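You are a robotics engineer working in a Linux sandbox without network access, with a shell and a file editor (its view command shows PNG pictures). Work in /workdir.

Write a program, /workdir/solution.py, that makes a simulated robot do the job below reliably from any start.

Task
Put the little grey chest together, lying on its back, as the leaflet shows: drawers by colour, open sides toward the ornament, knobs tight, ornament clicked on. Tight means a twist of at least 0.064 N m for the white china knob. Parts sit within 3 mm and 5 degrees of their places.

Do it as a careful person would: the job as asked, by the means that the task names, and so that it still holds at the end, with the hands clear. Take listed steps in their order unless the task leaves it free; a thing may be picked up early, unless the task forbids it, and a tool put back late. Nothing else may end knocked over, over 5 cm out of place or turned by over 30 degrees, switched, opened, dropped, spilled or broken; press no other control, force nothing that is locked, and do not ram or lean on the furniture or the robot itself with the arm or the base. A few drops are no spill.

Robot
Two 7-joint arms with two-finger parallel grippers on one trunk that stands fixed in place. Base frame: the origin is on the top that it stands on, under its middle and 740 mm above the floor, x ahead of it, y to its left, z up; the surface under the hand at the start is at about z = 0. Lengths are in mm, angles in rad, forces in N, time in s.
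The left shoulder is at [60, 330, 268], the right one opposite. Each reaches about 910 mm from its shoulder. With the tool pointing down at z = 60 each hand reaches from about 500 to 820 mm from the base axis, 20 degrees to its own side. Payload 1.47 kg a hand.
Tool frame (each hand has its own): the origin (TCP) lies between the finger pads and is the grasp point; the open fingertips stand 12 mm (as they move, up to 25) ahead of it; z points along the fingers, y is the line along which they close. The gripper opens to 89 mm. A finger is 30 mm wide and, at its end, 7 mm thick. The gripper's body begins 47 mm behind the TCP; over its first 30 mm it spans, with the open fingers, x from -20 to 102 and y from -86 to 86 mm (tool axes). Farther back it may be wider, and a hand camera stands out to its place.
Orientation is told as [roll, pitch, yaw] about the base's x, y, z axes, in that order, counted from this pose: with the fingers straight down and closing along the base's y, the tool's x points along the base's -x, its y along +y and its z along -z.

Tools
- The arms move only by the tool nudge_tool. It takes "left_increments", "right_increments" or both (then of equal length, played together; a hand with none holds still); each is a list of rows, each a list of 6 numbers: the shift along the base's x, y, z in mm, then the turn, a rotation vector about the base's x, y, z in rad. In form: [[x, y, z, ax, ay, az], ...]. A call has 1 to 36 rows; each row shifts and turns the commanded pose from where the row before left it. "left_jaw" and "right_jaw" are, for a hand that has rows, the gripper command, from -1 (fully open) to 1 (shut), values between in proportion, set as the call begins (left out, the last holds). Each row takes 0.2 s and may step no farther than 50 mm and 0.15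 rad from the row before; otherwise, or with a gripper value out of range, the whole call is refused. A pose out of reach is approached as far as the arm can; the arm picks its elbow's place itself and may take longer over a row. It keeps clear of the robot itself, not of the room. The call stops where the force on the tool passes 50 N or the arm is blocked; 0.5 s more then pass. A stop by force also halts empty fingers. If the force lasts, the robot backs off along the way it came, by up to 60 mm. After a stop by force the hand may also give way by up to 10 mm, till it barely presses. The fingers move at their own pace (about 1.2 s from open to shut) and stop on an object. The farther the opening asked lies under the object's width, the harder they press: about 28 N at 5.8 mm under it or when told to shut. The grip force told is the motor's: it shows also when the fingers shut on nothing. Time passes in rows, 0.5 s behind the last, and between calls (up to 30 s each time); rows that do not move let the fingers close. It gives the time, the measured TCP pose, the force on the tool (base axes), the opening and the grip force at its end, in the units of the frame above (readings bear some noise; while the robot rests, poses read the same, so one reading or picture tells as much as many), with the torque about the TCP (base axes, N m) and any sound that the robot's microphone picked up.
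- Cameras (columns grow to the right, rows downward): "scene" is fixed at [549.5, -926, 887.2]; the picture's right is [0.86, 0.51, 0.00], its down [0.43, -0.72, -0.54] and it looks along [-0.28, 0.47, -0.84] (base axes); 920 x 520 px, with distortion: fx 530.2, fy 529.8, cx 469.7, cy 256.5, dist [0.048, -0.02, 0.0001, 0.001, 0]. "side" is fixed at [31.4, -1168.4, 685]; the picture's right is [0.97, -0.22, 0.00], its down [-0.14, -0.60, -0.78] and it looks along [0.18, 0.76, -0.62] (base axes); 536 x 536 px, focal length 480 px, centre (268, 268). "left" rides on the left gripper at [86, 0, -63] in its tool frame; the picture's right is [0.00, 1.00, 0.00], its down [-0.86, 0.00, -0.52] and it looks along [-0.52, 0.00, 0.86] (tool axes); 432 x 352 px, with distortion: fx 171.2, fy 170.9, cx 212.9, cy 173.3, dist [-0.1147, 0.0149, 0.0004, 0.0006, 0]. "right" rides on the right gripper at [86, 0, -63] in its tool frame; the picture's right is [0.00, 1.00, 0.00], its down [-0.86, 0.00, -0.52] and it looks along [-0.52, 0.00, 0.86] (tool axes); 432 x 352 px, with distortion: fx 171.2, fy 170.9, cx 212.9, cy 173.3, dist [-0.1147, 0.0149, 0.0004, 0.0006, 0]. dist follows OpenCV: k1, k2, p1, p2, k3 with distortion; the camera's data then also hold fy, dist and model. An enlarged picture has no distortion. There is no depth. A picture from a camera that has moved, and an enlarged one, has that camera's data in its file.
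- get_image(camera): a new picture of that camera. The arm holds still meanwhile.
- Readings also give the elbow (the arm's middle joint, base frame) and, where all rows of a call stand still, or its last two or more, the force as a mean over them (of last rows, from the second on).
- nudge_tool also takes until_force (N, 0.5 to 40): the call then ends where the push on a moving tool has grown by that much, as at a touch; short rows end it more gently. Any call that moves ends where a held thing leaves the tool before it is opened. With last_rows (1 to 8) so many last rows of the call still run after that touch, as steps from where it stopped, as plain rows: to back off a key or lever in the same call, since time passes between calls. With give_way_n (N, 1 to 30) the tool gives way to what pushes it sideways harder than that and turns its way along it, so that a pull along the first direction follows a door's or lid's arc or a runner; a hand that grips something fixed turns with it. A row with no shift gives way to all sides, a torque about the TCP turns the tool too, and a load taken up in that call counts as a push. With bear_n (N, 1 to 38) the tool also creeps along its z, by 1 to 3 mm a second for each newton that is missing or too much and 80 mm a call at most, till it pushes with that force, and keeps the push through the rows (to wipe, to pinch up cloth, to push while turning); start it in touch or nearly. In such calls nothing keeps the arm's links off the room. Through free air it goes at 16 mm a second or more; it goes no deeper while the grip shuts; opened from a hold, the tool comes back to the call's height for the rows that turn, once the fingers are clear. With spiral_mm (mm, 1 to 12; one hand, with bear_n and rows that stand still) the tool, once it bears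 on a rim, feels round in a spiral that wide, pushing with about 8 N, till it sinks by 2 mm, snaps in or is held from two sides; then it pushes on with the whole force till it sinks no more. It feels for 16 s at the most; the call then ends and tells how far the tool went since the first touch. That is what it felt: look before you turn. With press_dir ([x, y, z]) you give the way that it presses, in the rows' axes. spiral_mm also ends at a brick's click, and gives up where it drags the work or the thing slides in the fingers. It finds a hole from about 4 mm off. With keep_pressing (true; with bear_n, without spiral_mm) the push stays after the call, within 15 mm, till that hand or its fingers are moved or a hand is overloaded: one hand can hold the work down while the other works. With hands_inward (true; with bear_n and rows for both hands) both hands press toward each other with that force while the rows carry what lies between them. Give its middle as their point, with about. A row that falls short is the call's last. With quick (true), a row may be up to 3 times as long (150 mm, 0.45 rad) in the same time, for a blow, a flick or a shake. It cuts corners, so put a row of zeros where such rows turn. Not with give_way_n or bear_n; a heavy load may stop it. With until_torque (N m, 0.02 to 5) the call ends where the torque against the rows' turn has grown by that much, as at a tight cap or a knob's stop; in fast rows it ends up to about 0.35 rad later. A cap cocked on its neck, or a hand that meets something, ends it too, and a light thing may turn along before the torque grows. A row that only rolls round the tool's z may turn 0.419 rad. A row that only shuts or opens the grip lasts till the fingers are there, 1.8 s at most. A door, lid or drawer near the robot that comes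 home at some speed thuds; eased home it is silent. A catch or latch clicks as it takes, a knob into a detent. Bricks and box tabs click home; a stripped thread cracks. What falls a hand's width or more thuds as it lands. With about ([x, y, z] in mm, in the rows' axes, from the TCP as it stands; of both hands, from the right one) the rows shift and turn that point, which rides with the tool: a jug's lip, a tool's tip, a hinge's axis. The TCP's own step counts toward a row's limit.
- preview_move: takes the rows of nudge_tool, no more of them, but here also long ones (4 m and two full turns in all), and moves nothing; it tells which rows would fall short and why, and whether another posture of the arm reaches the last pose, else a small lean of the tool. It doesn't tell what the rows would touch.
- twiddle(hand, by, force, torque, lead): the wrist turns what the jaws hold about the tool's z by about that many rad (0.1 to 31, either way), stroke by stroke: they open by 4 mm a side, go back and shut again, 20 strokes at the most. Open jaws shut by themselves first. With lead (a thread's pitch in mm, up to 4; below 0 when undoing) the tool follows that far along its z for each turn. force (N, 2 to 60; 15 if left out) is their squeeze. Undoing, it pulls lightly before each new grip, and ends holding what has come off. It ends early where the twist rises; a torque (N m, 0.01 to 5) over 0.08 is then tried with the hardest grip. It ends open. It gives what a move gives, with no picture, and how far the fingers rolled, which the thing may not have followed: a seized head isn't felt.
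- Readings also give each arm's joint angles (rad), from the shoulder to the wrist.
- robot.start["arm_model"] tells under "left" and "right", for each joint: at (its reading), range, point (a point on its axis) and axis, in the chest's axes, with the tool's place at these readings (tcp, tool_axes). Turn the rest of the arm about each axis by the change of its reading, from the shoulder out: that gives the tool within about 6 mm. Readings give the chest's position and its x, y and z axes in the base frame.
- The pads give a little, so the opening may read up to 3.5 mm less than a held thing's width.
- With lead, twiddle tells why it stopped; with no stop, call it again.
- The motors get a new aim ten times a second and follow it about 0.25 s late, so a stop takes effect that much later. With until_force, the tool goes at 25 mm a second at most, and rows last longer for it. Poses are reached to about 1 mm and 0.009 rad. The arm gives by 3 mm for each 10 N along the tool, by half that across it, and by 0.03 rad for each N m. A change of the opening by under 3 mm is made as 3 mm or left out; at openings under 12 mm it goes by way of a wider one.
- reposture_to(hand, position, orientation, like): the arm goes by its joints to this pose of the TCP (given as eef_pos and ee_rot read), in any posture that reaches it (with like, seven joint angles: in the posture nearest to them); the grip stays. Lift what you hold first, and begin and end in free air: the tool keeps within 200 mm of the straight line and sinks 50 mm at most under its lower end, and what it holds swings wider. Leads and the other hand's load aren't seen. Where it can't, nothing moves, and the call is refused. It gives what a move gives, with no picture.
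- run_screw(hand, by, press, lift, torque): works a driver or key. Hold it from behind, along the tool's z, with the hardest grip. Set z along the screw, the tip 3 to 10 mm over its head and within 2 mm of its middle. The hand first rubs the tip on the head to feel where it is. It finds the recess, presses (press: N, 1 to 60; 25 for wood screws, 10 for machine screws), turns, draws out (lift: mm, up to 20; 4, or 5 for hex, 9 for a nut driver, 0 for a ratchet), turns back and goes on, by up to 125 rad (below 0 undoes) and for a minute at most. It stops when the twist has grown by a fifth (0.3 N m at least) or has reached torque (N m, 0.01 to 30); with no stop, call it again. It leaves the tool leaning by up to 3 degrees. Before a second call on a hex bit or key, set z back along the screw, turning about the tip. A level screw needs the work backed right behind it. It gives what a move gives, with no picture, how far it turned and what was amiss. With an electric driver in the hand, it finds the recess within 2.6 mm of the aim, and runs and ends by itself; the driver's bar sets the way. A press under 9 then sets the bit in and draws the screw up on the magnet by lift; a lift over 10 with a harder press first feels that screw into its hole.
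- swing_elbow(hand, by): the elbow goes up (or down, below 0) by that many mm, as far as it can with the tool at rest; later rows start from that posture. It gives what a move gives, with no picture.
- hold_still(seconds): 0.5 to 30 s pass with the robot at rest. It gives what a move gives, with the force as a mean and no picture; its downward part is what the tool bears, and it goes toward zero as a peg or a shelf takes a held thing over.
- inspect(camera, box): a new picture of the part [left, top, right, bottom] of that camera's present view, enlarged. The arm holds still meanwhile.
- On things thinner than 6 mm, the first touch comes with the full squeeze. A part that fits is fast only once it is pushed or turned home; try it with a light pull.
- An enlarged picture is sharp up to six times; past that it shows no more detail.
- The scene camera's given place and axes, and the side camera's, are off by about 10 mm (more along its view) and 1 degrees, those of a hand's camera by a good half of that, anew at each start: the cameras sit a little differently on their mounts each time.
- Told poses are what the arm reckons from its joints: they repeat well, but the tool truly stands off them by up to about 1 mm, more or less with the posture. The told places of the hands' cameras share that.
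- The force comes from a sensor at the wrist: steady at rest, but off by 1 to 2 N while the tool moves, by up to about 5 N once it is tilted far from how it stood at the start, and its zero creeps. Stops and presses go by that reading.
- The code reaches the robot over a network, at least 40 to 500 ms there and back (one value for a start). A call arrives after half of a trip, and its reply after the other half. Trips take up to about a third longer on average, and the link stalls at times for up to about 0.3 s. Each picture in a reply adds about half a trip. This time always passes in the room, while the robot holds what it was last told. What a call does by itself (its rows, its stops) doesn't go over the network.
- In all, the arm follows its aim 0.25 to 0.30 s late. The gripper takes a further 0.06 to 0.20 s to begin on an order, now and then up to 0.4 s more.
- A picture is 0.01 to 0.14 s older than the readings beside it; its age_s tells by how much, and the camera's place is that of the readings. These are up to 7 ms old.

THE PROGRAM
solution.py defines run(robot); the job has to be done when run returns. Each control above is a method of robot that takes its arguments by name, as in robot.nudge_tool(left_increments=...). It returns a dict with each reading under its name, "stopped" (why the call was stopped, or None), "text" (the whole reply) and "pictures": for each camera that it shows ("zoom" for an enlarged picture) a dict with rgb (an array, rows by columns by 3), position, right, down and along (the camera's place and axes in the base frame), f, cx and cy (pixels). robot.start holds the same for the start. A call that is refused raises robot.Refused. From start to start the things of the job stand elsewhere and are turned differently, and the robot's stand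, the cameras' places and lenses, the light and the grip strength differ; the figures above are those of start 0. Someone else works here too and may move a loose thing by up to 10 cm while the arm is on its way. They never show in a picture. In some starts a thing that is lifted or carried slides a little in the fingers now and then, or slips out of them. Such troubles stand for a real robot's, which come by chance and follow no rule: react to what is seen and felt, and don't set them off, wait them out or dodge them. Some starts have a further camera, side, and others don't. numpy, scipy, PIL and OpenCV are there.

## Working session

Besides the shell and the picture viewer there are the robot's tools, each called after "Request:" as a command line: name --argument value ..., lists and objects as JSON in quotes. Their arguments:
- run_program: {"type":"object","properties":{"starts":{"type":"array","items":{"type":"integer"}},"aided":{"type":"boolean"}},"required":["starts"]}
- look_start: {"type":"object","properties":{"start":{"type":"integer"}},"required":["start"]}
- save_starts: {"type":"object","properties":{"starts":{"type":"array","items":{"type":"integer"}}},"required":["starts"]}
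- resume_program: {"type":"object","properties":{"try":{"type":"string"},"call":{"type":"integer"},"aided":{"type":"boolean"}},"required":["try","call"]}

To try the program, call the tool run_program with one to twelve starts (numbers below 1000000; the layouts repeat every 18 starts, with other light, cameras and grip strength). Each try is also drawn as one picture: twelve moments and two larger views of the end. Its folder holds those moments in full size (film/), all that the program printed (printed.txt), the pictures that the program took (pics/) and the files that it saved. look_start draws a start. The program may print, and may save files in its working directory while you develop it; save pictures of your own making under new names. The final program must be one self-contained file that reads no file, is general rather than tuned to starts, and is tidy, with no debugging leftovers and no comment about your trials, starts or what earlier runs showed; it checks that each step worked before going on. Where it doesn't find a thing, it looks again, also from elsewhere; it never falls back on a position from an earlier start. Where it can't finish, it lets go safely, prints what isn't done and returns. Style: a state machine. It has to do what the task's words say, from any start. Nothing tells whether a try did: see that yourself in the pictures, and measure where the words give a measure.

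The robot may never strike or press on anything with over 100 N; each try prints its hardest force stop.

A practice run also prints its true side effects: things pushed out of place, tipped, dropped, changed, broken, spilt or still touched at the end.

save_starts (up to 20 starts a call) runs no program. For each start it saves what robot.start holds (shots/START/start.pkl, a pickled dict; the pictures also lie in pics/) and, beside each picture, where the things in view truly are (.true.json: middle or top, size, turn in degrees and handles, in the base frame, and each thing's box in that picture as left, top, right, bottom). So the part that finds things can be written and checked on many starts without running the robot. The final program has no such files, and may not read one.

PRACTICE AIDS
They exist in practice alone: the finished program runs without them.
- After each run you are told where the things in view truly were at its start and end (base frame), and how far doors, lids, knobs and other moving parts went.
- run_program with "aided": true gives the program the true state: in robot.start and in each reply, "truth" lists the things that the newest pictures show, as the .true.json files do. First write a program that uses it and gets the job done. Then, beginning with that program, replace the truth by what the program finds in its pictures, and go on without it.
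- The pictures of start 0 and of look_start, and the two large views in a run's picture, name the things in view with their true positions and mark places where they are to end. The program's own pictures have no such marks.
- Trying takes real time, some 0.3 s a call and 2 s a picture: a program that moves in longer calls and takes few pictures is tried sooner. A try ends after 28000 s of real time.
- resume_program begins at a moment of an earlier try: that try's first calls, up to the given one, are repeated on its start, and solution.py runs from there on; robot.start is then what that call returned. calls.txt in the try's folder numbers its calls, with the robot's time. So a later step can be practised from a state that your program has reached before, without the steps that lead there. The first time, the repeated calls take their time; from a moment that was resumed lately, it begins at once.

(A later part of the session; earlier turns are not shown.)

```bash
cd /workdir && cat src/00_head.py src/10_geom.py src/15_shapes.py src/20_arm.py
```

```text
"""Puts the little grey chest together as its leaflet shows.

Lengths are in mm, angles in rad, forces in N; poses are 4 x 4 matrices in the base frame.
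"""

import itertools
import math
import warnings
from contextlib import contextmanager, suppress
from dataclasses import dataclass, field, replace
from enum import Enum, auto

import cv2
import numpy as np
from scipy import ndimage
from scipy.spatial.transform import Rotation

warnings.filterwarnings("ignore", "Gimbal lock")


# ---------------------------------------------------------------- geometry

X, Y, Z = np.eye(3)


def turn(vector):
    """The rotation matrix of a rotation vector."""
    return cv2.Rodrigues(np.asarray(vector, float))[0]


def turn_of(matrix):
    """The rotation vector of a rotation matrix."""
    return Rotation.from_matrix(matrix).as_rotvec()


def frame(place=(0, 0, 0), rotation=None):
    pose = np.eye(4)
    pose[:3, 3] = place
    if rotation is not None:
        pose[:3, :3] = rotation
    return pose


def flat(x, y, z, yaw):
    """A level pose."""
    return frame((x, y, z), turn(Z * yaw))


def inverse(pose):
    return frame(-pose[:3, :3].T @ pose[:3, 3], pose[:3, :3].T)


def put(pose, points):
    return np.asarray(points, float) @ pose[:3, :3].T + pose[:3, 3]


def shifted(pose, by):
    return frame(pose[:3, 3] + by, pose[:3, :3])


def yaw_of(pose):
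    return math.atan2(pose[1, 0], pose[0, 0])


def wrap(angle):
    return (angle + math.pi) % math.tau - math.pi


def norm(vector):
    return float(np.linalg.norm(vector))


def heading(angle):
    return np.array([math.cos(angle), math.sin(angle), 0.0])


def bearing(vector):
    return math.atan2(vector[1], vector[0])


def pointing_down(place, camera_side, lean=0.0):
    """A tool pose; a positive lean tips the hand's body toward its camera's side."""
    return frame(place, turn(Z * camera_side) @ turn(Y * lean) @ np.diag([1.0, -1.0, -1.0]))


def lean_of(pose):
    """How far a tool leans from straight down."""
    return math.acos(np.clip(-pose[2, 2], -1, 1))


def difference(goal, pose):
    """The shift and the turn, in base axes, that take a pose to a goal."""
    return np.r_[goal[:3, 3] - pose[:3, 3], turn_of(goal[:3, :3] @ pose[:3, :3].T)]


def changed(pose, change):
    """A pose after a shift and a turn in base axes."""
    return frame(pose[:3, 3] + change[:3], turn(change[3:]) @ pose[:3, :3])


def slid(pose, fitted):
    """A pose that lies as it did, but at the place and heading of a fitted one."""
    return changed(pose, difference(fitted, pose) * [1, 1, 0, 0, 0, 1])


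def apart(goal, pose, lever):
    """How far two poses differ, as seen from points `lever` mm round them."""
    return norm(difference(goal, pose) * [1, 1, 1, lever, lever, lever])


def unit(vectors):
    return vectors / np.maximum(np.linalg.norm(vectors, axis=-1, keepdims=True), 1e-9)


# ---------------------------------------------------------------- the parts and the leaflet's plan

@dataclass(eq=False)
class Shape:
    """A part's form, with its origin under its middle as it stands in the finished chest."""
    boxes: list                                   # (low, high) corners of its solid pieces
    lines: list = field(default_factory=list)     # the ends of its straight edges
    rounds: list = field(default_factory=list)    # points on its convex, round pieces

    def __post_init__(self):
        self.boxes = np.array(self.boxes, float)
        self.lines = np.array(self.lines, float).reshape(-1, 2, 3)
        self.low, self.high = self.boxes[:, 0].min(axis=0), self.boxes[:, 1].max(axis=0)
        self.middle, self.half = (self.low + self.high) / 2, (self.high - self.low) / 2
        self.levers = np.hypot(np.roll(self.half, 1), np.roll(self.half, 2))    # its reach round each of its axes
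        self.corners = self.surround(0)

    def surround(self, margin):
        """The corners of a box that stands off it by a margin."""
        return np.array(list(itertools.product(*zip(self.low - margin, self.high + margin))))

    def pieces(self):
        """The points that span each of its convex pieces."""
        return self.rounds + [np.array(list(itertools.product(*box.T))) for box in self.boxes if len(self.lines)]

    def balls(self):
        """Balls (x, y, z, radius) that fill the box round it."""
        grid = [np.linspace(low, high, 2 + int((high - low) / 18)) for low, high in zip(self.low, self.high)]
        return np.array([(*point, 8) for point in itertools.product(*grid)])

    def lying(self, up):
        """Its pose on the bench, its middle over the origin, with this direction of its own pointing up."""
        axis = np.cross(up, Z)
        rotation = turn(unit(axis if norm(axis) else X) * math.atan2(norm(axis), up[2]))
        foot = (np.vstack(self.pieces()) @ rotation[2]).min()
        return frame(np.r_[-(rotation @ self.middle)[:2], -foot], rotation)


def chain(*points):
    return list(zip(points, points[1:]))


def mirrored(lines, axis=0):
    return lines + [np.array(line, float) * (1 - 2 * np.eye(3)[axis]) for line in lines]


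def prism(outline, half):
    """The edges of a board with this (x, z) outline, which is mirrored in x."""
    face = chain(*[(x, half, z) for x, z in outline])
    return mirrored(mirrored(face, 1) + [((x, -half, z), (x, half, z)) for x, z in outline if x])


def lathe(profile, x=0.0, y=0.0):
    angles = np.arange(72) * math.tau / 72
    return np.array([(x + radius * math.cos(a), y + radius * math.sin(a), z) for z, radius in profile for a in angles])


RIM, FLOOR, FRONT = 71.0, 5.0, 75.0
PEGS = (32.0, 70.5)
CLEARANCE = 8.0     # between a part and each finger as they come round it
CHEST = Shape(
    boxes=[((-104, -66, 0), (104, 86, FLOOR)), ((-104, -66, 0), (104, -53, RIM)), ((-104, 53, 0), (104, 86, RIM)),
           ((-104, -66, 0), (-93, 86, RIM)), ((93, -66, 0), (104, 86, RIM)), ((-111, 86, 0), (111, 94, 78))],
    lines=mirrored(
        mirrored(chain((0, 53, RIM), (28.5, 53, RIM), (28.5, 53, FLOOR))
                 + chain((35.5, 53, FLOOR), (35.5, 53, RIM), (93, 53, RIM), (93, 3.5, RIM), (93, 3.5, FLOOR)), 1)
        + chain((0, -66, RIM), (104, -66, RIM), (104, 86, RIM))
        + chain((104, -66, RIM), (104, -66, 0), (104, 86, 0))),
    rounds=[lathe([(RIM, 2.5), (76.6, 2.5), (78, 1.1)], side * PEGS[0], PEGS[1]) for side in (-1, 1)])
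LONG_DIVIDER = Shape(
    boxes=[((-95.25, -3, 0), (95.25, 3, 33)), ((-28.5, -3, 0), (28.5, 3, 66)),
           ((-95.25, -3, 0), (-35.5, 3, 66)), ((35.5, -3, 0), (95.25, 3, 66))],
    lines=prism([(0, 0), (95.25, 0), (95.25, 66), (35.5, 66), (35.5, 33), (28.5, 33), (28.5, 66), (0, 66)], 3))
SHORT_DIVIDER = Shape(
    boxes=[((-55.25, -3, 33), (55.25, 3, 66)), ((-55.25, -3, 0), (-3.5, 3, 66)), ((3.5, -3, 0), (55.25, 3, 66))],
    lines=prism([(0, 33), (3.5, 33), (3.5, 0), (55.25, 0), (55.25, 66), (0, 66)], 3))
DRAWER = Shape(
    boxes=[((-28.25, -24.25, 62), (28.25, 24.25, 70)), ((-28.25, -24.25, 0), (28.25, 21.25, 62))],
    lines=mirrored(
        chain((0, -24.25, 70), (28.25, -24.25, 70), (28.25, 24.25, 70), (0, 24.25, 70))
        + chain((28.25, 24.25, 70), (28.25, 24.25, 62), (0, 24.25, 62))
        + chain((28.25, -24.25, 70), (28.25, -24.25, 0), (28.25, 21.25, 0), (0, 21.25, 0))
        + chain((28.25, 21.25, 0), (28.25, 21.25, 62)) + chain((0, -24.25, 0), (28.25, -24.25, 0))
        + chain((0, 21.25, 4), (24.25, 21.25, 4), (24.25, 21.25, 62))),
    rounds=[lathe([(70, 3), (78, 3), (79, 2)])])
KNOB = Shape(
    boxes=[((-12, -12, 0), (12, 12, 25))],
    rounds=[lathe([(13.5, 11.9), (21.9, 11.9), (23.7, 10.2), (25, 4)]), lathe([(22.2, 11.75)]),
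            lathe([(0, 9.4), (4, 9.4)])])
RIDGES = [(-55, -44), (-36, -4), (4, 36), (44, 55)]     # of the rack in which the dividers are supplied
RACK = Shape(
    boxes=[((-50, -55, 0), (50, 55, 8))] + [((-50, a, 0), (50, b, 23.5)) for a, b in RIDGES],
    lines=mirrored([line for a, b, z in [(-55, 55, 0)] + [(*ridge, 23.5) for ridge in RIDGES]
                    for line in chain((0, a, z), (50, a, z), (50, b, z), (0, b, z))]))
ORNAMENT = Shape(
    boxes=[((-50, -11, 0), (50, 11, 11.5))],
    lines=prism([(0, 0), (50, 0), (50, 11.5), (0, 11.5)], 11))

# A colour is its (red over green, blue over green) logarithm, taken against the table's.
COLOURS = {"pink": (0.47, 0.19), "purple": (0.37, 0.53), "blue": (-0.32, 0.53), "teal": (-0.82, 0.04),
           "green": (-0.43, -0.50), "yellow": (0.20, -0.83), "wood": (0.27, -0.40), "gold": (0.22, -0.58)}


def joined(pieces):
    """One shape made of (shape, pose) pieces that stand square to each other."""
    return Shape(boxes=[np.sort(put(pose, box), axis=0) for shape, pose in pieces for box in shape.boxes],
                 lines=[put(pose, line) for shape, pose in pieces for line in shape.lines])


@dataclass(eq=False)
class Hold:
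    """Where the pads pinch a part, the line along which they close, and how far apart they then are."""
    centre: tuple
    across: np.ndarray
    width: float

    @property
    def opening(self):
        return self.width + 2 * CLEARANCE


@dataclass(eq=False)
class Kind:
    """How parts of one kind lie, are held and go into the chest."""
    shape: Shape
    holds: list         # in which it can be put into its seat
    spare_holds: list   # in which it can only be moved about
    rests: list         # the ways it may lie: what points up, and how many quarter turns set it upright
    twins: tuple        # the turns about its z that leave it the same
    stands: float       # the height of its foot before it is first taken
    entry: float        # the height of its foot where it first meets its seat
    hover: float        # the gap above that from which the seat is sighted
    floor: float        # how low the fingertips may go over the chest
    home: float         # how deep it has to go before it is let go
    press: tuple        # the x on it and the fingers' opening at which its top is pressed and felt

    def all_rests(self):
        """Each pose in which it may lie: as it is supplied, and on the bare bench."""
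        return [frame(Z * self.stands)] + [self.shape.lying(up) for up, _ in self.rests[not self.stands:]]

    def nearest_rest(self, pose):
        """Of the ways it may lie, that nearest to a pose."""
        return max(self.rests, key=lambda rest: unit(rest[0]) @ pose[2, :3])

    def nearest_twin(self, pose, other):
        """Of the poses in which a part would look just as in this one, that nearest to another."""
        twins = [turn_of(pose[:3, :3].T @ other[:3, :3])[2]] if len(self.twins) > 2 else self.twins
        return min((pose @ flat(0, 0, 0, twin) for twin in twins), key=lambda twin: apart(twin, other, 100))


ENDS, ALL_ROUND = (0, math.pi), tuple(np.arange(12) * math.tau / 12)
BOARD_RESTS = [(Z, 0), (Y, 1), (-Y, 1)]
LONG_DIVIDERS, SHORT_DIVIDERS = (
    Kind(shape, holds=[Hold((0, 0, 56), Y, 6)],
         spare_holds=[Hold((x, 0, z), *grip) for x in (-far, far) for z, grip in ((33, (Z, 66)), (45, (Y, 6)))],
         rests=BOARD_RESTS, twins=ENDS, stands=8, entry=RIM, hover=7, floor=RIM + 1.5, home=38, press=(press, 0))
    for shape, far, press in ((LONG_DIVIDER, 70, 0), (SHORT_DIVIDER, 44, 22)))
DRAWERS = Kind(
    DRAWER, holds=[Hold((0, 0, 62), X, 56.5)],
    spare_holds=[Hold((0, 0, 63), Y, 48.5), Hold((0, -2, 20), X, 56.5)],
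    rests=[(Z, 0), (X, 1), (-X, 1), (Y, 1), (0.048 * Z - Y, 1), (0.37 * Y - Z, 2), (-0.37 * Y - Z, 2)],
    twins=(0,), stands=0, entry=RIM, hover=9, floor=FRONT + 1.5, home=30, press=(0, 20))
KNOBS = Kind(
    KNOB, holds=[Hold((0, 0, 17), heading(angle), 24) for angle in ALL_ROUND[:6]],
    spare_holds=[Hold((0, 0, 13.5), heading(angle), 24) for angle in ALL_ROUND[:6]],
    rests=[(Z, 0), (X + 0.26 * Z, 1), (X, 1), (-Z, 2)],
    twins=ALL_ROUND, stands=0, entry=FRONT + 9, hover=17, floor=FRONT + 2, home=2.2, press=(0, 0))
ORNAMENTS = Kind(
    ORNAMENT, holds=[Hold((0, 0, 10), Y, 22)],
    spare_holds=[Hold((x, 0, z), *grip) for x in (-33, 33) for z, grip in ((6, (Z, 12)), (10, (Y, 22)))],
    rests=BOARD_RESTS, twins=ENDS, stands=0, entry=78, hover=9, floor=79, home=2.0, press=(0, 0))


@dataclass(eq=False)
class Part:
    name: str
    kind: Kind
    colour: str
    seat: np.ndarray            # its place in the chest's frame, whose y points to the ornament
    pose: np.ndarray = None     # where it was last seen
    seated: bool = False
    done: bool = False


def leaflet():
    """The parts, in the order of the leaflet's steps."""
    cells = {"green": (64, 28), "yellow": (0, 28), "pink": (-64, 28),
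             "purple": (64, -28), "blue": (0, -28), "teal": (-64, -28)}
    return ([Part("long divider", LONG_DIVIDERS, "wood", flat(0, 0, FLOOR, 0))]
            + [Part(f"{side} short divider", SHORT_DIVIDERS, "wood", flat(x, 0, FLOOR, math.pi / 2))
               for side, x in (("right", 32), ("left", -32))]
            + [Part(f"{colour} drawer", DRAWERS, colour, flat(*at, FLOOR, 0)) for colour, at in cells.items()]
            + [Part(f"{colour} drawer's knob", KNOBS, "white", flat(*at, FRONT, 0)) for colour, at in cells.items()]
            + [Part("ornament", ORNAMENTS, "gold", flat(0, PEGS[1], RIM, 0))])


# ---------------------------------------------------------------- the arms

class Setback(Exception):
    """A step did not work out; the message tells what was seen or felt."""


class Blocked(Setback):
    """An arm did not get where it was sent."""


class Astray(Blocked):
    """An arm got where it was sent, but in another posture."""


class Lost(Setback):
    """A part is not where it was thought to be."""


class Missed(Lost, Blocked):
    """The fingers did not close on a part as they should."""


class Cramped(Setback):
    """No hand has room to take a part where it lies."""


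class ChestLost(Setback):
    """The chest is not where it was thought to be."""


def fingertips_ahead(width):
    """How far the fingertips stand ahead of the TCP; the fingers swing on 55 mm links."""
    return math.sqrt(55 ** 2 - (width / 2 - 8.9) ** 2) - 29.44


def hand_balls(width):
    """Balls (x, y, z, radius) in the tool frame that fill the hand and its camera."""
    tip, half = fingertips_ahead(width), width / 2
    balls = [(86, 0, -69, 22), (62, 0, -98, 16), (0, 0, -78, 34), (0, 0, -115, 50), (0, 0, -170, 48)]
    for side in (-1, 1):
        for x in (-11.5, 0, 11.5):
            balls += [(x, side * (half + 3.5), tip - back, 3.5) for back in (3.5, 10)]
            balls += [(x * 0.8, side * (half + 5.5), tip - back, 5.5) for back in (19, 28)]
        balls += [(x, side * (half + 9), tip - 42, 10) for x in (-6, 6)]
        balls += [(0, side * (half + 14), tip - 58, 17), (0, side * (half / 2 + 42), -68, 21)]
    return np.array(balls)


def carried(pose, balls):
    return np.c_[put(pose, balls[:, :3]), balls[:, 3]]


def lowest(balls):
    return (balls[:, 2] - balls[:, 3]).min()


def between(start, end, count, radius):
    return np.c_[np.linspace(start, end, count), np.full(count, radius)]


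class Arm:
    """One arm: its readings, its kinematics and its plain moves."""

    # The forearm's roll picks the posture; rolled over, the hand gets close to its own base.
    ROLLS = (0.0, 0.3, -0.3, 2.65, -2.65, 0.9, -0.9, 1.6, -1.6)

    def __init__(self, robot, name):
        self.robot, self.name, self.reply = robot, name, robot.start
        model = robot.start["arm_model"][name]
        trunk = frame(robot.start["chest position"], np.array(robot.start["chest axes"]).T)
        self.rest = np.array(model["at"], float)
        self.low, self.high = np.array(model["range"], float).T
        self.points = put(trunk, model["point"])
        self.axes = np.array(model["axis"], float) @ trunk[:3, :3].T
        self.axes /= np.linalg.norm(self.axes, axis=1, keepdims=True)
        self.tool = trunk @ frame(model["tcp"], Rotation.from_matrix(np.array(model["tool_axes"]).T).as_matrix())
        self.base = self.points[0] * [1, 1, 0]
        self.side = np.sign(self.base[1])
        self.column = between(self.base + 20 * Z, self.points[0], 7, 52)
        self.aim = self.pose        # where the tool would stand if its joints did not stick
        self.mount = np.eye(4)      # how its camera truly sits against the told pose
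        self.view = None            # its camera's last whole picture
        self.load = None            # the part in its fingers
        self.taken = None           # that part's pose in the tool frame as it was taken
        self.held = None            # and as it was last measured
        self.gripped = 0.0          # the opening on that part
        self.way_in = None          # the Reach by which it came down to the bench

    def reading(self, what):
        return np.array(self.reply[f"{self.name}_{what}"], float)

    @property
    def pose(self):
        rotation = Rotation.from_euler("xyz", self.reading("ee_rot")).as_matrix()
        return frame(self.reading("eef_pos"), rotation * [-1, 1, -1])

    @property
    def joints(self):
        return self.reading("joint angles")

    @property
    def width(self):
        return float(self.reading("width"))

    def forward(self, joints):
        """The tool's pose and each joint's point and axis at these joint angles."""
        rotation, place, points, axes = np.eye(3), np.zeros(3), [], []
        for point, axis, angle in zip(self.points, self.axes, joints - self.rest):
            points.append(rotation @ point + place)
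            axes.append(rotation @ axis)
            rotation = rotation @ turn(axis * angle)
            place = points[-1] - rotation @ point
        return frame(place, rotation) @ self.tool, np.array(points), np.array(axes)

    def within_range(self, joints):
        clear_of_stops = (joints > self.low + 0.03).all() and (joints < self.high - 0.03).all()
        return clear_of_stops and joints[1] > -1.75 and joints[3] > 0.35

    def solve(self, goal, roll, seed=None):
        """Joint angles for a tool pose with this roll of the forearm, or None."""
        fresh = seed is None
        if fresh:
            out = bearing(goal[:3, 3] - 150 * goal[:3, 2] - self.base) * self.axes[0, 2]
            swivel = -0.9 * np.sign(roll)
            rolled_over = (out - swivel, -0.4, swivel, 2.6, roll, -0.7, 0)
            seed = np.array(rolled_over if abs(roll) > 2 else (out, -0.1, 0, 2.0, roll, 1.0, 0), float)
            pose, _, axes = self.forward(seed)
            seed[6] += difference(goal, pose)[3:] @ axes[6]
        joints, free = np.array(seed), [0, 1, 2, 3, 5, 6]
        for _ in range(30):
            pose, points, axes = self.forward(joints)
            error = difference(goal, pose) * [1, 1, 1, 300, 300, 300]
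            if norm(error) < 0.3:
                joints[[0, 2, 6]] = wrap(joints[[0, 2, 6]]) if fresh else joints[[0, 2, 6]]
                return joints if self.within_range(joints) and abs(joints[2]) < 1.9 else None
            slope = np.hstack([np.cross(axes, pose[:3, 3] - points), axes * 300])[free]
            step = np.linalg.solve(slope @ slope.T + 25 * np.eye(6), slope @ error)
            joints[free] += step / max(1, 2 * abs(step).max())
        return None

    def links(self, joints):
        """Nine balls round the shoulder and the upper arm, then those round the forearm and the wrist."""
        pose, points, axes = self.forward(joints)
        up = 70 * unit(points[2] - points[1])
        return np.vstack([between(cheek, cheek + up, 2, 68) for cheek in points[1] + np.outer((-40, 40), axes[1])]
                         + [between(points[1], points[2], 5, 70), between(points[3], points[4], 6, 65),
                            between(points[5] - 35 * axes[5], points[5] + 35 * axes[5], 2, 50),
                            between(points[5], pose[:3, 3] - 235 * pose[:3, 2], 2, 52)])

    def body(self):
        """Balls round all of the arm as it stands, but for its camera and the slit that it sees through."""
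        hand = hand_balls(max(self.width, 20))[2:]
        return np.vstack([self.column, self.links(self.joints), carried(self.pose, hand)])

    def load_balls(self):
        """Balls in the tool frame that fill what the fingers hold."""
        return carried(self.held, self.load.kind.shape.balls()) if self.load else np.zeros((0, 4))

    def call(self, control, expected=None, **arguments):
        """Calls one of the robot's controls and makes sure that the fingers still have their load."""
        self.reply = getattr(self.robot, control)(**arguments)
        if expected is None or self.reply["stopped"] or apart(expected, self.pose, 100) > 3:
            self.aim = self.pose
        else:
            self.aim = changed(expected, difference(self.pose, expected) * [0.4, 0.4, 0.4, 0.2, 0.2, 0.2])
        if self.load and self.width < self.gripped - 2.5:
            part, self.load = self.load, None
            part.pose = self.pose @ self.held
            raise Lost(f"the {part.name} left the fingers")
        return self.reply

    def rows(self, rows, opening=None, **options):
        """Plays rows of increments; an opening in mm, if given, is set as they begin."""
        options[f"{self.name}_increments"] = np.asarray(rows, float).tolist()
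        if opening is not None:
            options[f"{self.name}_jaw"] = float(np.clip(1 - opening / 44.4, -1, 1))
        return self.call("nudge_tool", changed(self.aim, np.sum(rows, axis=0)), **options)

    def step(self, change, pace=25.0, **options):
        """Shifts and turns the tool in even rows of at most `pace` mm; tells whether it went all the way."""
        count = math.ceil(max(norm(change[:3]) / pace, norm(change[3:]) / 0.12, 1))
        for first in range(0, count, 36):
            if self.rows([change / count] * min(count - first, 36), **options)["stopped"]:
                return False
        return True

    def move(self, goal, pace=25.0, **options):
        return self.step(difference(goal, self.aim), pace, **options)

    def sink_to(self, height, pace, **options):
        return self.step(np.r_[0, 0, height - self.aim[2, 3], 0, 0, 0], pace, **options)

    def go(self, goal, pace=25.0, **options):
        """A straight move that has to get there."""
        if not self.move(goal, pace, **options) or apart(goal, self.pose, 100) > 6:
            raise Blocked(f"the {self.name} hand fell short: {self.reply['stopped'] or 'out of reach'}")

    def settle(self, goal, points, within):
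        """Sends the tool to a pose again and again, till these points on it stand right as seen from above."""
        for _ in range(5):
            self.move(goal, 4)
            if np.linalg.norm((put(self.pose, points) - put(goal, points))[:, :2], axis=1).max() < within:
                return

    def set_opening(self, opening):
        self.rows([np.zeros(6)], opening)

    def legs(self, start, end):
        """Postures on the way to `end`, so close that between them the tool keeps near the straight line."""
        path = np.array([self.forward(joints)[0][:3, 3] for joints in np.linspace(start, end, 9)])
        astray = np.linalg.norm(path - np.linspace(path[0], path[-1], 9), axis=1).max()
        if astray < 170 and path[:, 2].min() > path[[0, -1], 2].min() - 35:
            return [end]
        return self.legs(start, (start + end) / 2) + self.legs((start + end) / 2, end)

    def reposture(self, end, last_pose=None, halvings=3):
        """Goes by the joints to a posture; `last_pose` is the tool's exact pose there, if that matters."""
        for joints in self.legs(self.joints, end):
            goal = last_pose if joints is end and last_pose is not None else self.forward(joints)[0]
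            angles = Rotation.from_matrix(goal[:3, :3] * [-1, 1, -1]).as_euler("xyz")
            try:
                self.call("reposture_to", goal, hand=self.name, position=goal[:3, 3].tolist(),
                          orientation=angles.tolist(), like=joints.tolist())
            except self.robot.Refused:
                note("   refused", halvings, self.joints.round(2), joints.round(2))  #DEV
                if not halvings:
                    raise
                self.reposture((self.joints + joints) / 2, None, halvings - 1)
                self.reposture(joints, goal, halvings - 1)
            if apart(goal, self.pose, 100) > 10:
                raise Blocked(f"the {self.name} arm stopped on its way: {self.reply['stopped']}")
            if abs(self.joints - joints)[[1, 3, 4, 5]].max() > 0.4:
                raise Astray(f"the {self.name} arm took another posture")
```

```bash
cd /workdir && cat src/25_room.py src/30_view.py src/32_find.py
```

```text
# ---------------------------------------------------------------- room to move

TRAVEL = 240.0      # the TCP's height for crossing the bench
STAND_OFF = 85.0    # from this far back along the tool a thing is looked at and approached
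BERTH = 20.0        # with less between its own parts, the robot may refuse a move

# Boxes as (pose, low, high): the walls, and the foot, plate, pole and head of the robot's mast.
POLE = frame((0, 0, 100), turn(Y * -0.2))
FIXTURES = [(np.eye(4), (650, -2000, 0), (900, 2000, 2000)), (np.eye(4), (-2000, 900, 0), (2000, 1200, 2000)),
            (np.eye(4), (-46, -46, 0), (46, 46, 85)), (np.eye(4), (-120, -31, 83), (66, 31, 106)),
            (POLE, (-18, -18, 0), (18, 18, 900)), (POLE, (-70, -70, 600), (70, 70, 900))]


def ball_gap(balls, others):
    apart = np.linalg.norm(balls[:, None, :3] - others[None, :, :3], axis=2)
    return (apart - balls[:, None, 3] - others[None, :, 3]).min()


@dataclass
class Reach:
    """An arm's way down to a pose: high above the bench, then just short of the pose, then at it."""
    arm: Arm
    joints: np.ndarray      # the posture at `high`
    high: np.ndarray
    goal: np.ndarray
    merit: float
    swept: np.ndarray       # balls round the hand's body and the links, all along the way

    @property
    def way_out(self):
        """A load comes and goes straight from above, empty fingers along themselves."""
        return Z if self.arm.load else -self.goal[:3, 2]

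    @property
    def near(self):
        return shifted(self.goal, STAND_OFF * self.way_out)


class Room:
    """What one arm has to keep clear of: the fixtures, these (shape, pose) things, itself and the other arm."""

    def __init__(self, arm, other, other_joints, things, chest):
        self.arm, self.bases, self.chest = arm, (arm.base, other.base), chest
        self.trespass = 10.0    # how far a leaning hand and its arm may get into the leaflets' strip
        self.columns = np.vstack([arm.column, other.column]) + [0, 0, 0, 23]
        self.other = np.vstack([other.column, other.links(other_joints),
                                carried(other.forward(other_joints)[0], hand_balls(89))])
        boxes = FIXTURES + [(pose, *box) for shape, pose in things for box in shape.boxes]
        self.frames = np.array([inverse(pose) for pose, _, _ in boxes])
        self.low, self.high = (np.array([box[k] for box in boxes], float)[:, None] for k in (1, 2))

    def gap(self, balls):
        local = balls[:, :3] @ self.frames[:, :3, :3].transpose(0, 2, 1) + self.frames[:, None, :3, 3]
        out = np.maximum(self.low - local, local - self.high)
        away = np.linalg.norm(np.maximum(out, 0), axis=2) + np.minimum(out.max(axis=2), 0)
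        return (away - balls[:, 3]).min()

    def leaflet_gap(self, balls):
        """How far balls are from the strip along the wall where leaflets may lean; it is narrowest by the chest."""
        x, y, z, radius = balls.T
        foot = 380 if self.chest is None else np.interp(abs(y - self.chest[1, 3]), (280, 360), (470, 380))
        return (np.maximum((foot - x) * 0.87 + z * 0.5, z - 280) - radius).min()

    def posture_gaps(self, joints, hand):
        """The gaps between the arm's links and things, the hand and its own arm, and the two arms."""
        links = self.arm.links(joints)
        return (min(self.gap(links), lowest(links)),
                min(ball_gap(hand, np.vstack([self.columns, links[:9]])), 250 * (3.1 - joints[3])),
                ball_gap(np.vstack([hand, links]), self.other))

    def overhead(self, pose):
        """The pose brought up to the height for crossing, and out from the arms' bases and the mast."""
        place = pose[:3, 3] * [1, 1, 0]
        for base, least in ((self.bases[0], 225), (self.bases[1], 240), (np.zeros(3), 130)):
            place = base + unit(place - base) * max(norm(place - base), least)
        return frame(place + Z * max(pose[2, 3], TRAVEL), pose[:3, :3])

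    def reach(self, goal, opening, beyond, rolls):
        """The way down to a pose and on through the poses `beyond` it, or None if there is none."""
        high, leaning = self.overhead(goal @ frame(-Z * STAND_OFF)), lean_of(goal) > 0.25
        stages = [[shifted(goal, away * way_out) for away in (25, 55, STAND_OFF)]
                  for way_out in (-goal[:3, 2], Z)[:1 + leaning]]
        stages = [poses + [frame((high + poses[-1])[:3, 3] / 2, goal[:3, :3])] for poses in stages]
        poses = [high, *stages[0][::-1], goal, *beyond, *sum(stages[1:], [])]
        if max(norm(pose[:3, 3] - 220 * pose[:3, 2] - self.arm.points[1]) for pose in poses) > 800:
            return None
        hands = [carried(pose, hand_balls(opening)) for pose in poses]
        swept = np.vstack(hands)
        gap, strip = self.gap(swept), self.leaflet_gap(swept)
        if (gap < 2 or self.gap(carried(goal, hand_balls(max(opening - 2 * CLEARANCE, 0)))) < 0 or lowest(swept) < 0.5
                or ball_gap(swept, self.columns) < 0):
            return None
        for roll in rolls:
            postures, bodies, berth = [], [], BERTH
            for pose, hand in zip(poses, hands):
                joints = self.arm.solve(pose, roll, postures[-1] if postures else None)
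                if joints is None:
                    break
                postures.append(joints)
                bodies.append(np.vstack([hand[:5], self.arm.links(joints)]))
                gaps = self.posture_gaps(joints, hand)
                berth = min(berth, *gaps)
                if (berth < 0 or pose is high and gaps[1] < BERTH + 13
                        or leaning and self.leaflet_gap(bodies[-1]) < -self.trespass):
                    break
            else:
                stretch = max(0.0, 1.1 - min(joints[3] for joints in postures)) + max(0.0, abs(postures[0][0]) - 2.4)
                merit = min(gap, 22) + 0.4 * min(strip, 15) + 1.5 * (berth - BERTH) - 5 * abs(roll) - 25 * stretch
                return Reach(self.arm, postures[0], high, goal, merit, np.vstack(bodies))
        return None

    def gaps(self, joints, balls):
        """In a posture for crossing: the gap to anything solid, and that to the leaflets' strip."""
        hand = carried(self.arm.forward(joints)[0], balls)
        links, own, other = self.posture_gaps(joints, hand)
        return np.array([min(self.gap(hand), links, own - BERTH, other - 2 * BERTH, lowest(hand) - 90),
                         self.leaflet_gap(np.vstack([hand, self.arm.links(joints)]))])

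    def drawn_in(self, joints):
        """A posture like this one with the hand higher and at an easy distance from its base."""
        pose = self.arm.forward(joints)[0]
        out = (pose[:3, 3] - self.arm.base) * [1, 1, 0]
        place = self.arm.base + unit(out) * np.clip(norm(out), 250, 330) + Z * 340
        return self.arm.solve(frame(place, pose[:3, :3]), joints[4], joints)

    def ways(self, end, balls):
        """Lists of postures that take the arm, with these balls round its hand, safely to a posture."""
        start, chance = self.arm.joints, np.random.default_rng(0)
        least = np.minimum(np.minimum(self.gaps(start, balls), self.gaps(end, balls)) - 8, 12)

        def free(*way):
            if any(joints is None or not self.arm.within_range(joints) for joints in way[1:]):
                return False
            postures = np.vstack([np.linspace(a, b, 2 + int(abs(b - a).max() / 0.12)) for a, b in chain(*way)])
            return all((self.gaps(joints, balls) > least).all() for joints in chance.permutation(postures))

        first, last = self.drawn_in(start), self.drawn_in(end)
        yield from (way + [end] for way in ([], [first], [last], [first, last]) if free(start, *way, end))
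        branches = [[start]]
        for count in range(1200):
            branch = branches[chance.integers(len(branches))] if count > 150 else branches[0]
            via = branch[-1] + chance.uniform(0, 0.8) * (end - branch[-1]) + chance.normal(0, 0.35, 7)
            if free(branch[-1], via):
                branches += [branch + [via]] if len(branch) < 3 else []
                if free(via, end):
                    yield branch[1:] + [via, end]


# ---------------------------------------------------------------- pictures

class View:
    """One picture of a hand camera; `mount` corrects the camera's told pose."""

    def __init__(self, picture, mount, robot_balls):
        axes = Rotation.from_matrix(np.array([picture["right"], picture["down"], picture["along"]]).T)
        self.told, self.mount = frame(picture["position"], axes.as_matrix()), mount
        self.focal = np.array([picture["f"], picture.get("fy", picture["f"])], float)
        self.centre = np.array([picture["cx"], picture["cy"]], float)
        self.lens = np.array(picture["dist"] if picture.get("dist") is not None else np.zeros(5), float)
        self.image = cv2.GaussianBlur(np.asarray(picture["rgb"], np.float32), (0, 0), 0.7)
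        self.size = np.array(self.image.shape[1::-1])
        self.gradients = [cv2.Scharr(self.image, cv2.CV_32F, dx, 1 - dx, scale=1 / 32) for dx in (1, 0)]
        self.grain = max(1.0, 1.3 * float(np.median(np.linalg.norm(self.gradients[0], axis=2))))
        self.range = self.range_to(robot_balls)

    @property
    def pose(self):
        return self.told @ self.mount

    def pixels(self, points, pose=None):
        """Where points fall in the picture; those behind the camera fall far outside."""
        local = put(inverse(self.pose if pose is None else pose), points)
        ideal = local[..., :2] / np.maximum(local[..., 2:], 1e-3)
        squared = np.minimum((ideal ** 2).sum(axis=-1, keepdims=True), 5)
        k1, k2, p1, p2, _ = self.lens
        a, b = np.clip(ideal[..., :1], -3, 3), np.clip(ideal[..., 1:], -3, 3)
        skew = np.concatenate([2 * p1 * a * b + p2 * (squared + 2 * a * a),
                               p1 * (squared + 2 * b * b) + 2 * p2 * a * b], axis=-1)
        bent = ideal * (1 + k1 * squared + k2 * squared ** 2) + skew
        return np.clip(bent * self.focal + self.centre, -9e3, 9e3)

    def rays(self, pixels):
        matrix = np.array([[self.focal[0], 0, self.centre[0]], [0, self.focal[1], self.centre[1]], [0, 0, 1]])
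        ideal = cv2.undistortPoints(np.asarray(pixels, float).reshape(-1, 1, 2), matrix, self.lens)[:, 0]
        return unit(np.c_[ideal, np.ones(len(ideal))]) @ self.pose[:3, :3].T

    def range_to(self, balls):
        """For every fourth pixel, how far the view is free of the robot."""
        grid = np.stack(np.meshgrid(np.arange(0, self.size[0], 4), np.arange(0, self.size[1], 4)), axis=-1)
        rays, to_balls = self.rays(grid + 1.5), balls[:, :3] - self.pose[:3, 3]
        ahead = rays @ to_balls.T
        hit = (ahead > balls[:, 3]) & ((to_balls ** 2).sum(axis=1) - ahead ** 2 < (balls[:, 3] + 1) ** 2)
        return np.where(hit, ahead - balls[:, 3] / 2, 1e4).min(axis=1).reshape(grid.shape[:2])

    def sees(self, points, border=2):
        pixels = self.pixels(points)
        inside = ((pixels >= border) & (pixels <= self.size - 1 - border)).all(axis=-1)
        column, row = np.moveaxis(np.clip(pixels, 0, self.size - 1).astype(int) // 4, -1, 0)
        return inside & (np.linalg.norm(points - self.pose[:3, 3], axis=-1) < self.range[row, column])

    def sample(self, pixels, image=None, method=cv2.INTER_LINEAR):
        return cv2.remap(self.image if image is None else image, np.asarray(pixels, np.float32), None, method,
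                         borderMode=cv2.BORDER_REPLICATE)


# ---------------------------------------------------------------- finding things from above

TABLE = np.array([[-80.0, -1000.0], [640.0, 860.0]])


def ramp(values, low, high):
    return np.clip((values - low) / (high - low), 0, 1)


def table_tone(view):
    """The logarithm of the table's colour in a view."""
    pixels = np.stack(np.meshgrid(np.arange(4, view.size[0], 8), np.arange(4, view.size[1], 8)), axis=-1)
    rays, eye = view.rays(pixels), view.pose[:3, 3]
    places = eye + rays * (eye[2] / np.maximum(-rays[:, 2:], 0.05))
    on_table = view.sees(places) & (places[:, 0] > TABLE[0, 0]) & (places[:, 0] < 480) & (rays[:, 2] < -0.5)
    tones = np.log(view.sample(pixels).reshape(-1, 3)[on_table if on_table.sum() > 50 else slice(None)] + 3)
    apart = tones[:, None] - tones[::5]
    alike = (np.ptp(apart, axis=2) < 0.06) & (abs(apart[..., 1]) < 0.2)
    plain = np.exp(-np.ptp(tones[::5], axis=1) / 0.4) * np.exp(2 * tones[::5, 1])
    return np.median(tones[alike[:, np.argmax(alike.sum(axis=0) * plain)]], axis=0)


def likeness(tones, colour):
    """How much each pixel, given against the table's colour, looks like the named colour."""
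    red, blue, light = tones[..., 0] - tones[..., 1], tones[..., 2] - tones[..., 1], tones.mean(axis=-1)
    if colour == "table":
        return ramp(-np.hypot(red, blue + 0.02), -0.14, -0.08) * ramp(light, -0.75, -0.55) * ramp(-light, -0.3, -0.2)
    if colour == "grey":
        return np.exp(-((red + 0.03) ** 2 + (blue - 0.12) ** 2) / 0.025) * ramp(-light, 0.15, 0.35)
    if colour == "white":
        around = cv2.medianBlur(np.clip(light * 100 + 128, 0, 255).astype(np.uint8), 31) / 100 - 1.28
        brighter = ramp(light - np.maximum(around, -0.5), 0.03, 0.22)
        return brighter * ramp(-np.hypot(red - 0.02, blue - 0.02), -0.16, -0.08)
    wanted = complex(*COLOURS[colour])
    ratio = (red + 1j * blue) / wanted
    return np.exp(-(np.angle(ratio) / 0.3) ** 2) * ramp(abs(ratio), 0.4, 0.7)


def edge_field(image, faint):
    """Each pixel's edge as a vector of twice its angle, of length 1 where the edge is clear."""
    gx, gy = (cv2.Scharr(image, cv2.CV_32F, dx, 1 - dx, scale=1 / 32).reshape(*image.shape[:2], -1) for dx in (1, 0))
    total = (gx * gx + gy * gy).sum(axis=2) + faint ** 2
    return np.array([(gx * gx - gy * gy).sum(axis=2) / total, 2 * (gx * gy).sum(axis=2) / total])


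class Plan:
    """The views laid over each other on a level plane, where whatever lies in that plane is sharp."""

    def __init__(self, views, height, region=TABLE, cell=2.0):
        self.cell, self.origin = cell, region[0]
        xs, ys = (np.arange(low, high, cell) for low, high in region.T)
        self.places = np.stack(np.meshgrid(xs, ys, [height]), axis=-1)[:, :, 0]
        self.layers = []
        for view in views:
            to_eye = view.pose[:3, 3] - self.places
            away = np.linalg.norm(to_eye, axis=2)
            weight = view.sees(self.places) * (np.maximum(to_eye[..., 2], 0) / away) ** 2 * (300 / away) ** 2
            if weight.max() > 0.01:
                tones = np.log(view.sample(view.pixels(self.places)) + 3) - table_tone(view)
                self.layers.append((np.float16(tones), np.float16(weight)))
        self.weight = sum(weight for _, weight in self.layers) + np.full(self.places.shape[:2], 0.005, np.float32)
        self.edges = self.mean(lambda tones: edge_field(tones, 0.012 * cell)) + np.zeros((2, 1, 1), np.float32)

    def mean(self, measure):
        return sum(measure(np.float32(tones)) * weight for tones, weight in self.layers) / self.weight

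    def stencil(self, shape, pose):
        """The shape's top, seen from above in this pose."""
        pieces = [put(pose, piece) for piece in shape.pieces()]
        half = int((max(np.linalg.norm(piece[:, :2], axis=1).max() for piece in pieces) + 14) / self.cell)
        fine = np.zeros((8 * half + 4, 8 * half + 4), np.uint8)
        for piece in pieces:
            if piece[:, 2].max() > self.places[0, 0, 2] - 9:
                corners = np.rint((piece[:, :2] / self.cell + half) * 4 + 1.5).astype(np.int32)
                cv2.fillConvexPoly(fine, cv2.convexHull(corners), 255)
        return cv2.resize(fine, None, fx=0.25, fy=0.25, interpolation=cv2.INTER_AREA).astype(np.float32) / 255

    def match(self, shape, rest, colour, yaws, count):
        """The best places for a shape that lies as in `rest`, as (score, pose), the best first."""
        coloured = np.float32(self.mean(lambda tones: likeness(tones, colour)))
        best, best_yaw = np.full(coloured.shape, -1.0), np.zeros(coloured.shape)
        for yaw in yaws:
            top = self.stencil(shape, flat(0, 0, 0, yaw) @ rest)
            away = ndimage.distance_transform_edt(~ndimage.binary_fill_holes(ndimage.binary_closing(top > 0.3)))
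            ring = np.float32((away * self.cell > 3) & (away * self.cell < 13))
            lines = edge_field(cv2.GaussianBlur(top, (0, 0), 0.8), 0.15)
            score = cv2.filter2D(coloured, -1, top / top.sum() - 0.7 * ring / ring.sum())
            outline_score = sum(cv2.filter2D(np.float32(seen), -1, wanted / np.hypot(*lines).sum())
                                for seen, wanted in zip(self.edges, lines))
            score = np.sqrt(np.maximum(score, 0) * np.maximum(outline_score, 0))
            best_yaw[score > best], best = yaw, np.maximum(score, best)
        peaks = np.argwhere((best == ndimage.maximum_filter(best, int(30 / self.cell))) & (best > 0.1))
        peaks = sorted(map(tuple, peaks), key=lambda at: -best[at])[:count]
        return [(best[at], flat(*self.places[at][:2], 0, best_yaw[at]) @ rest) for at in peaks]
```

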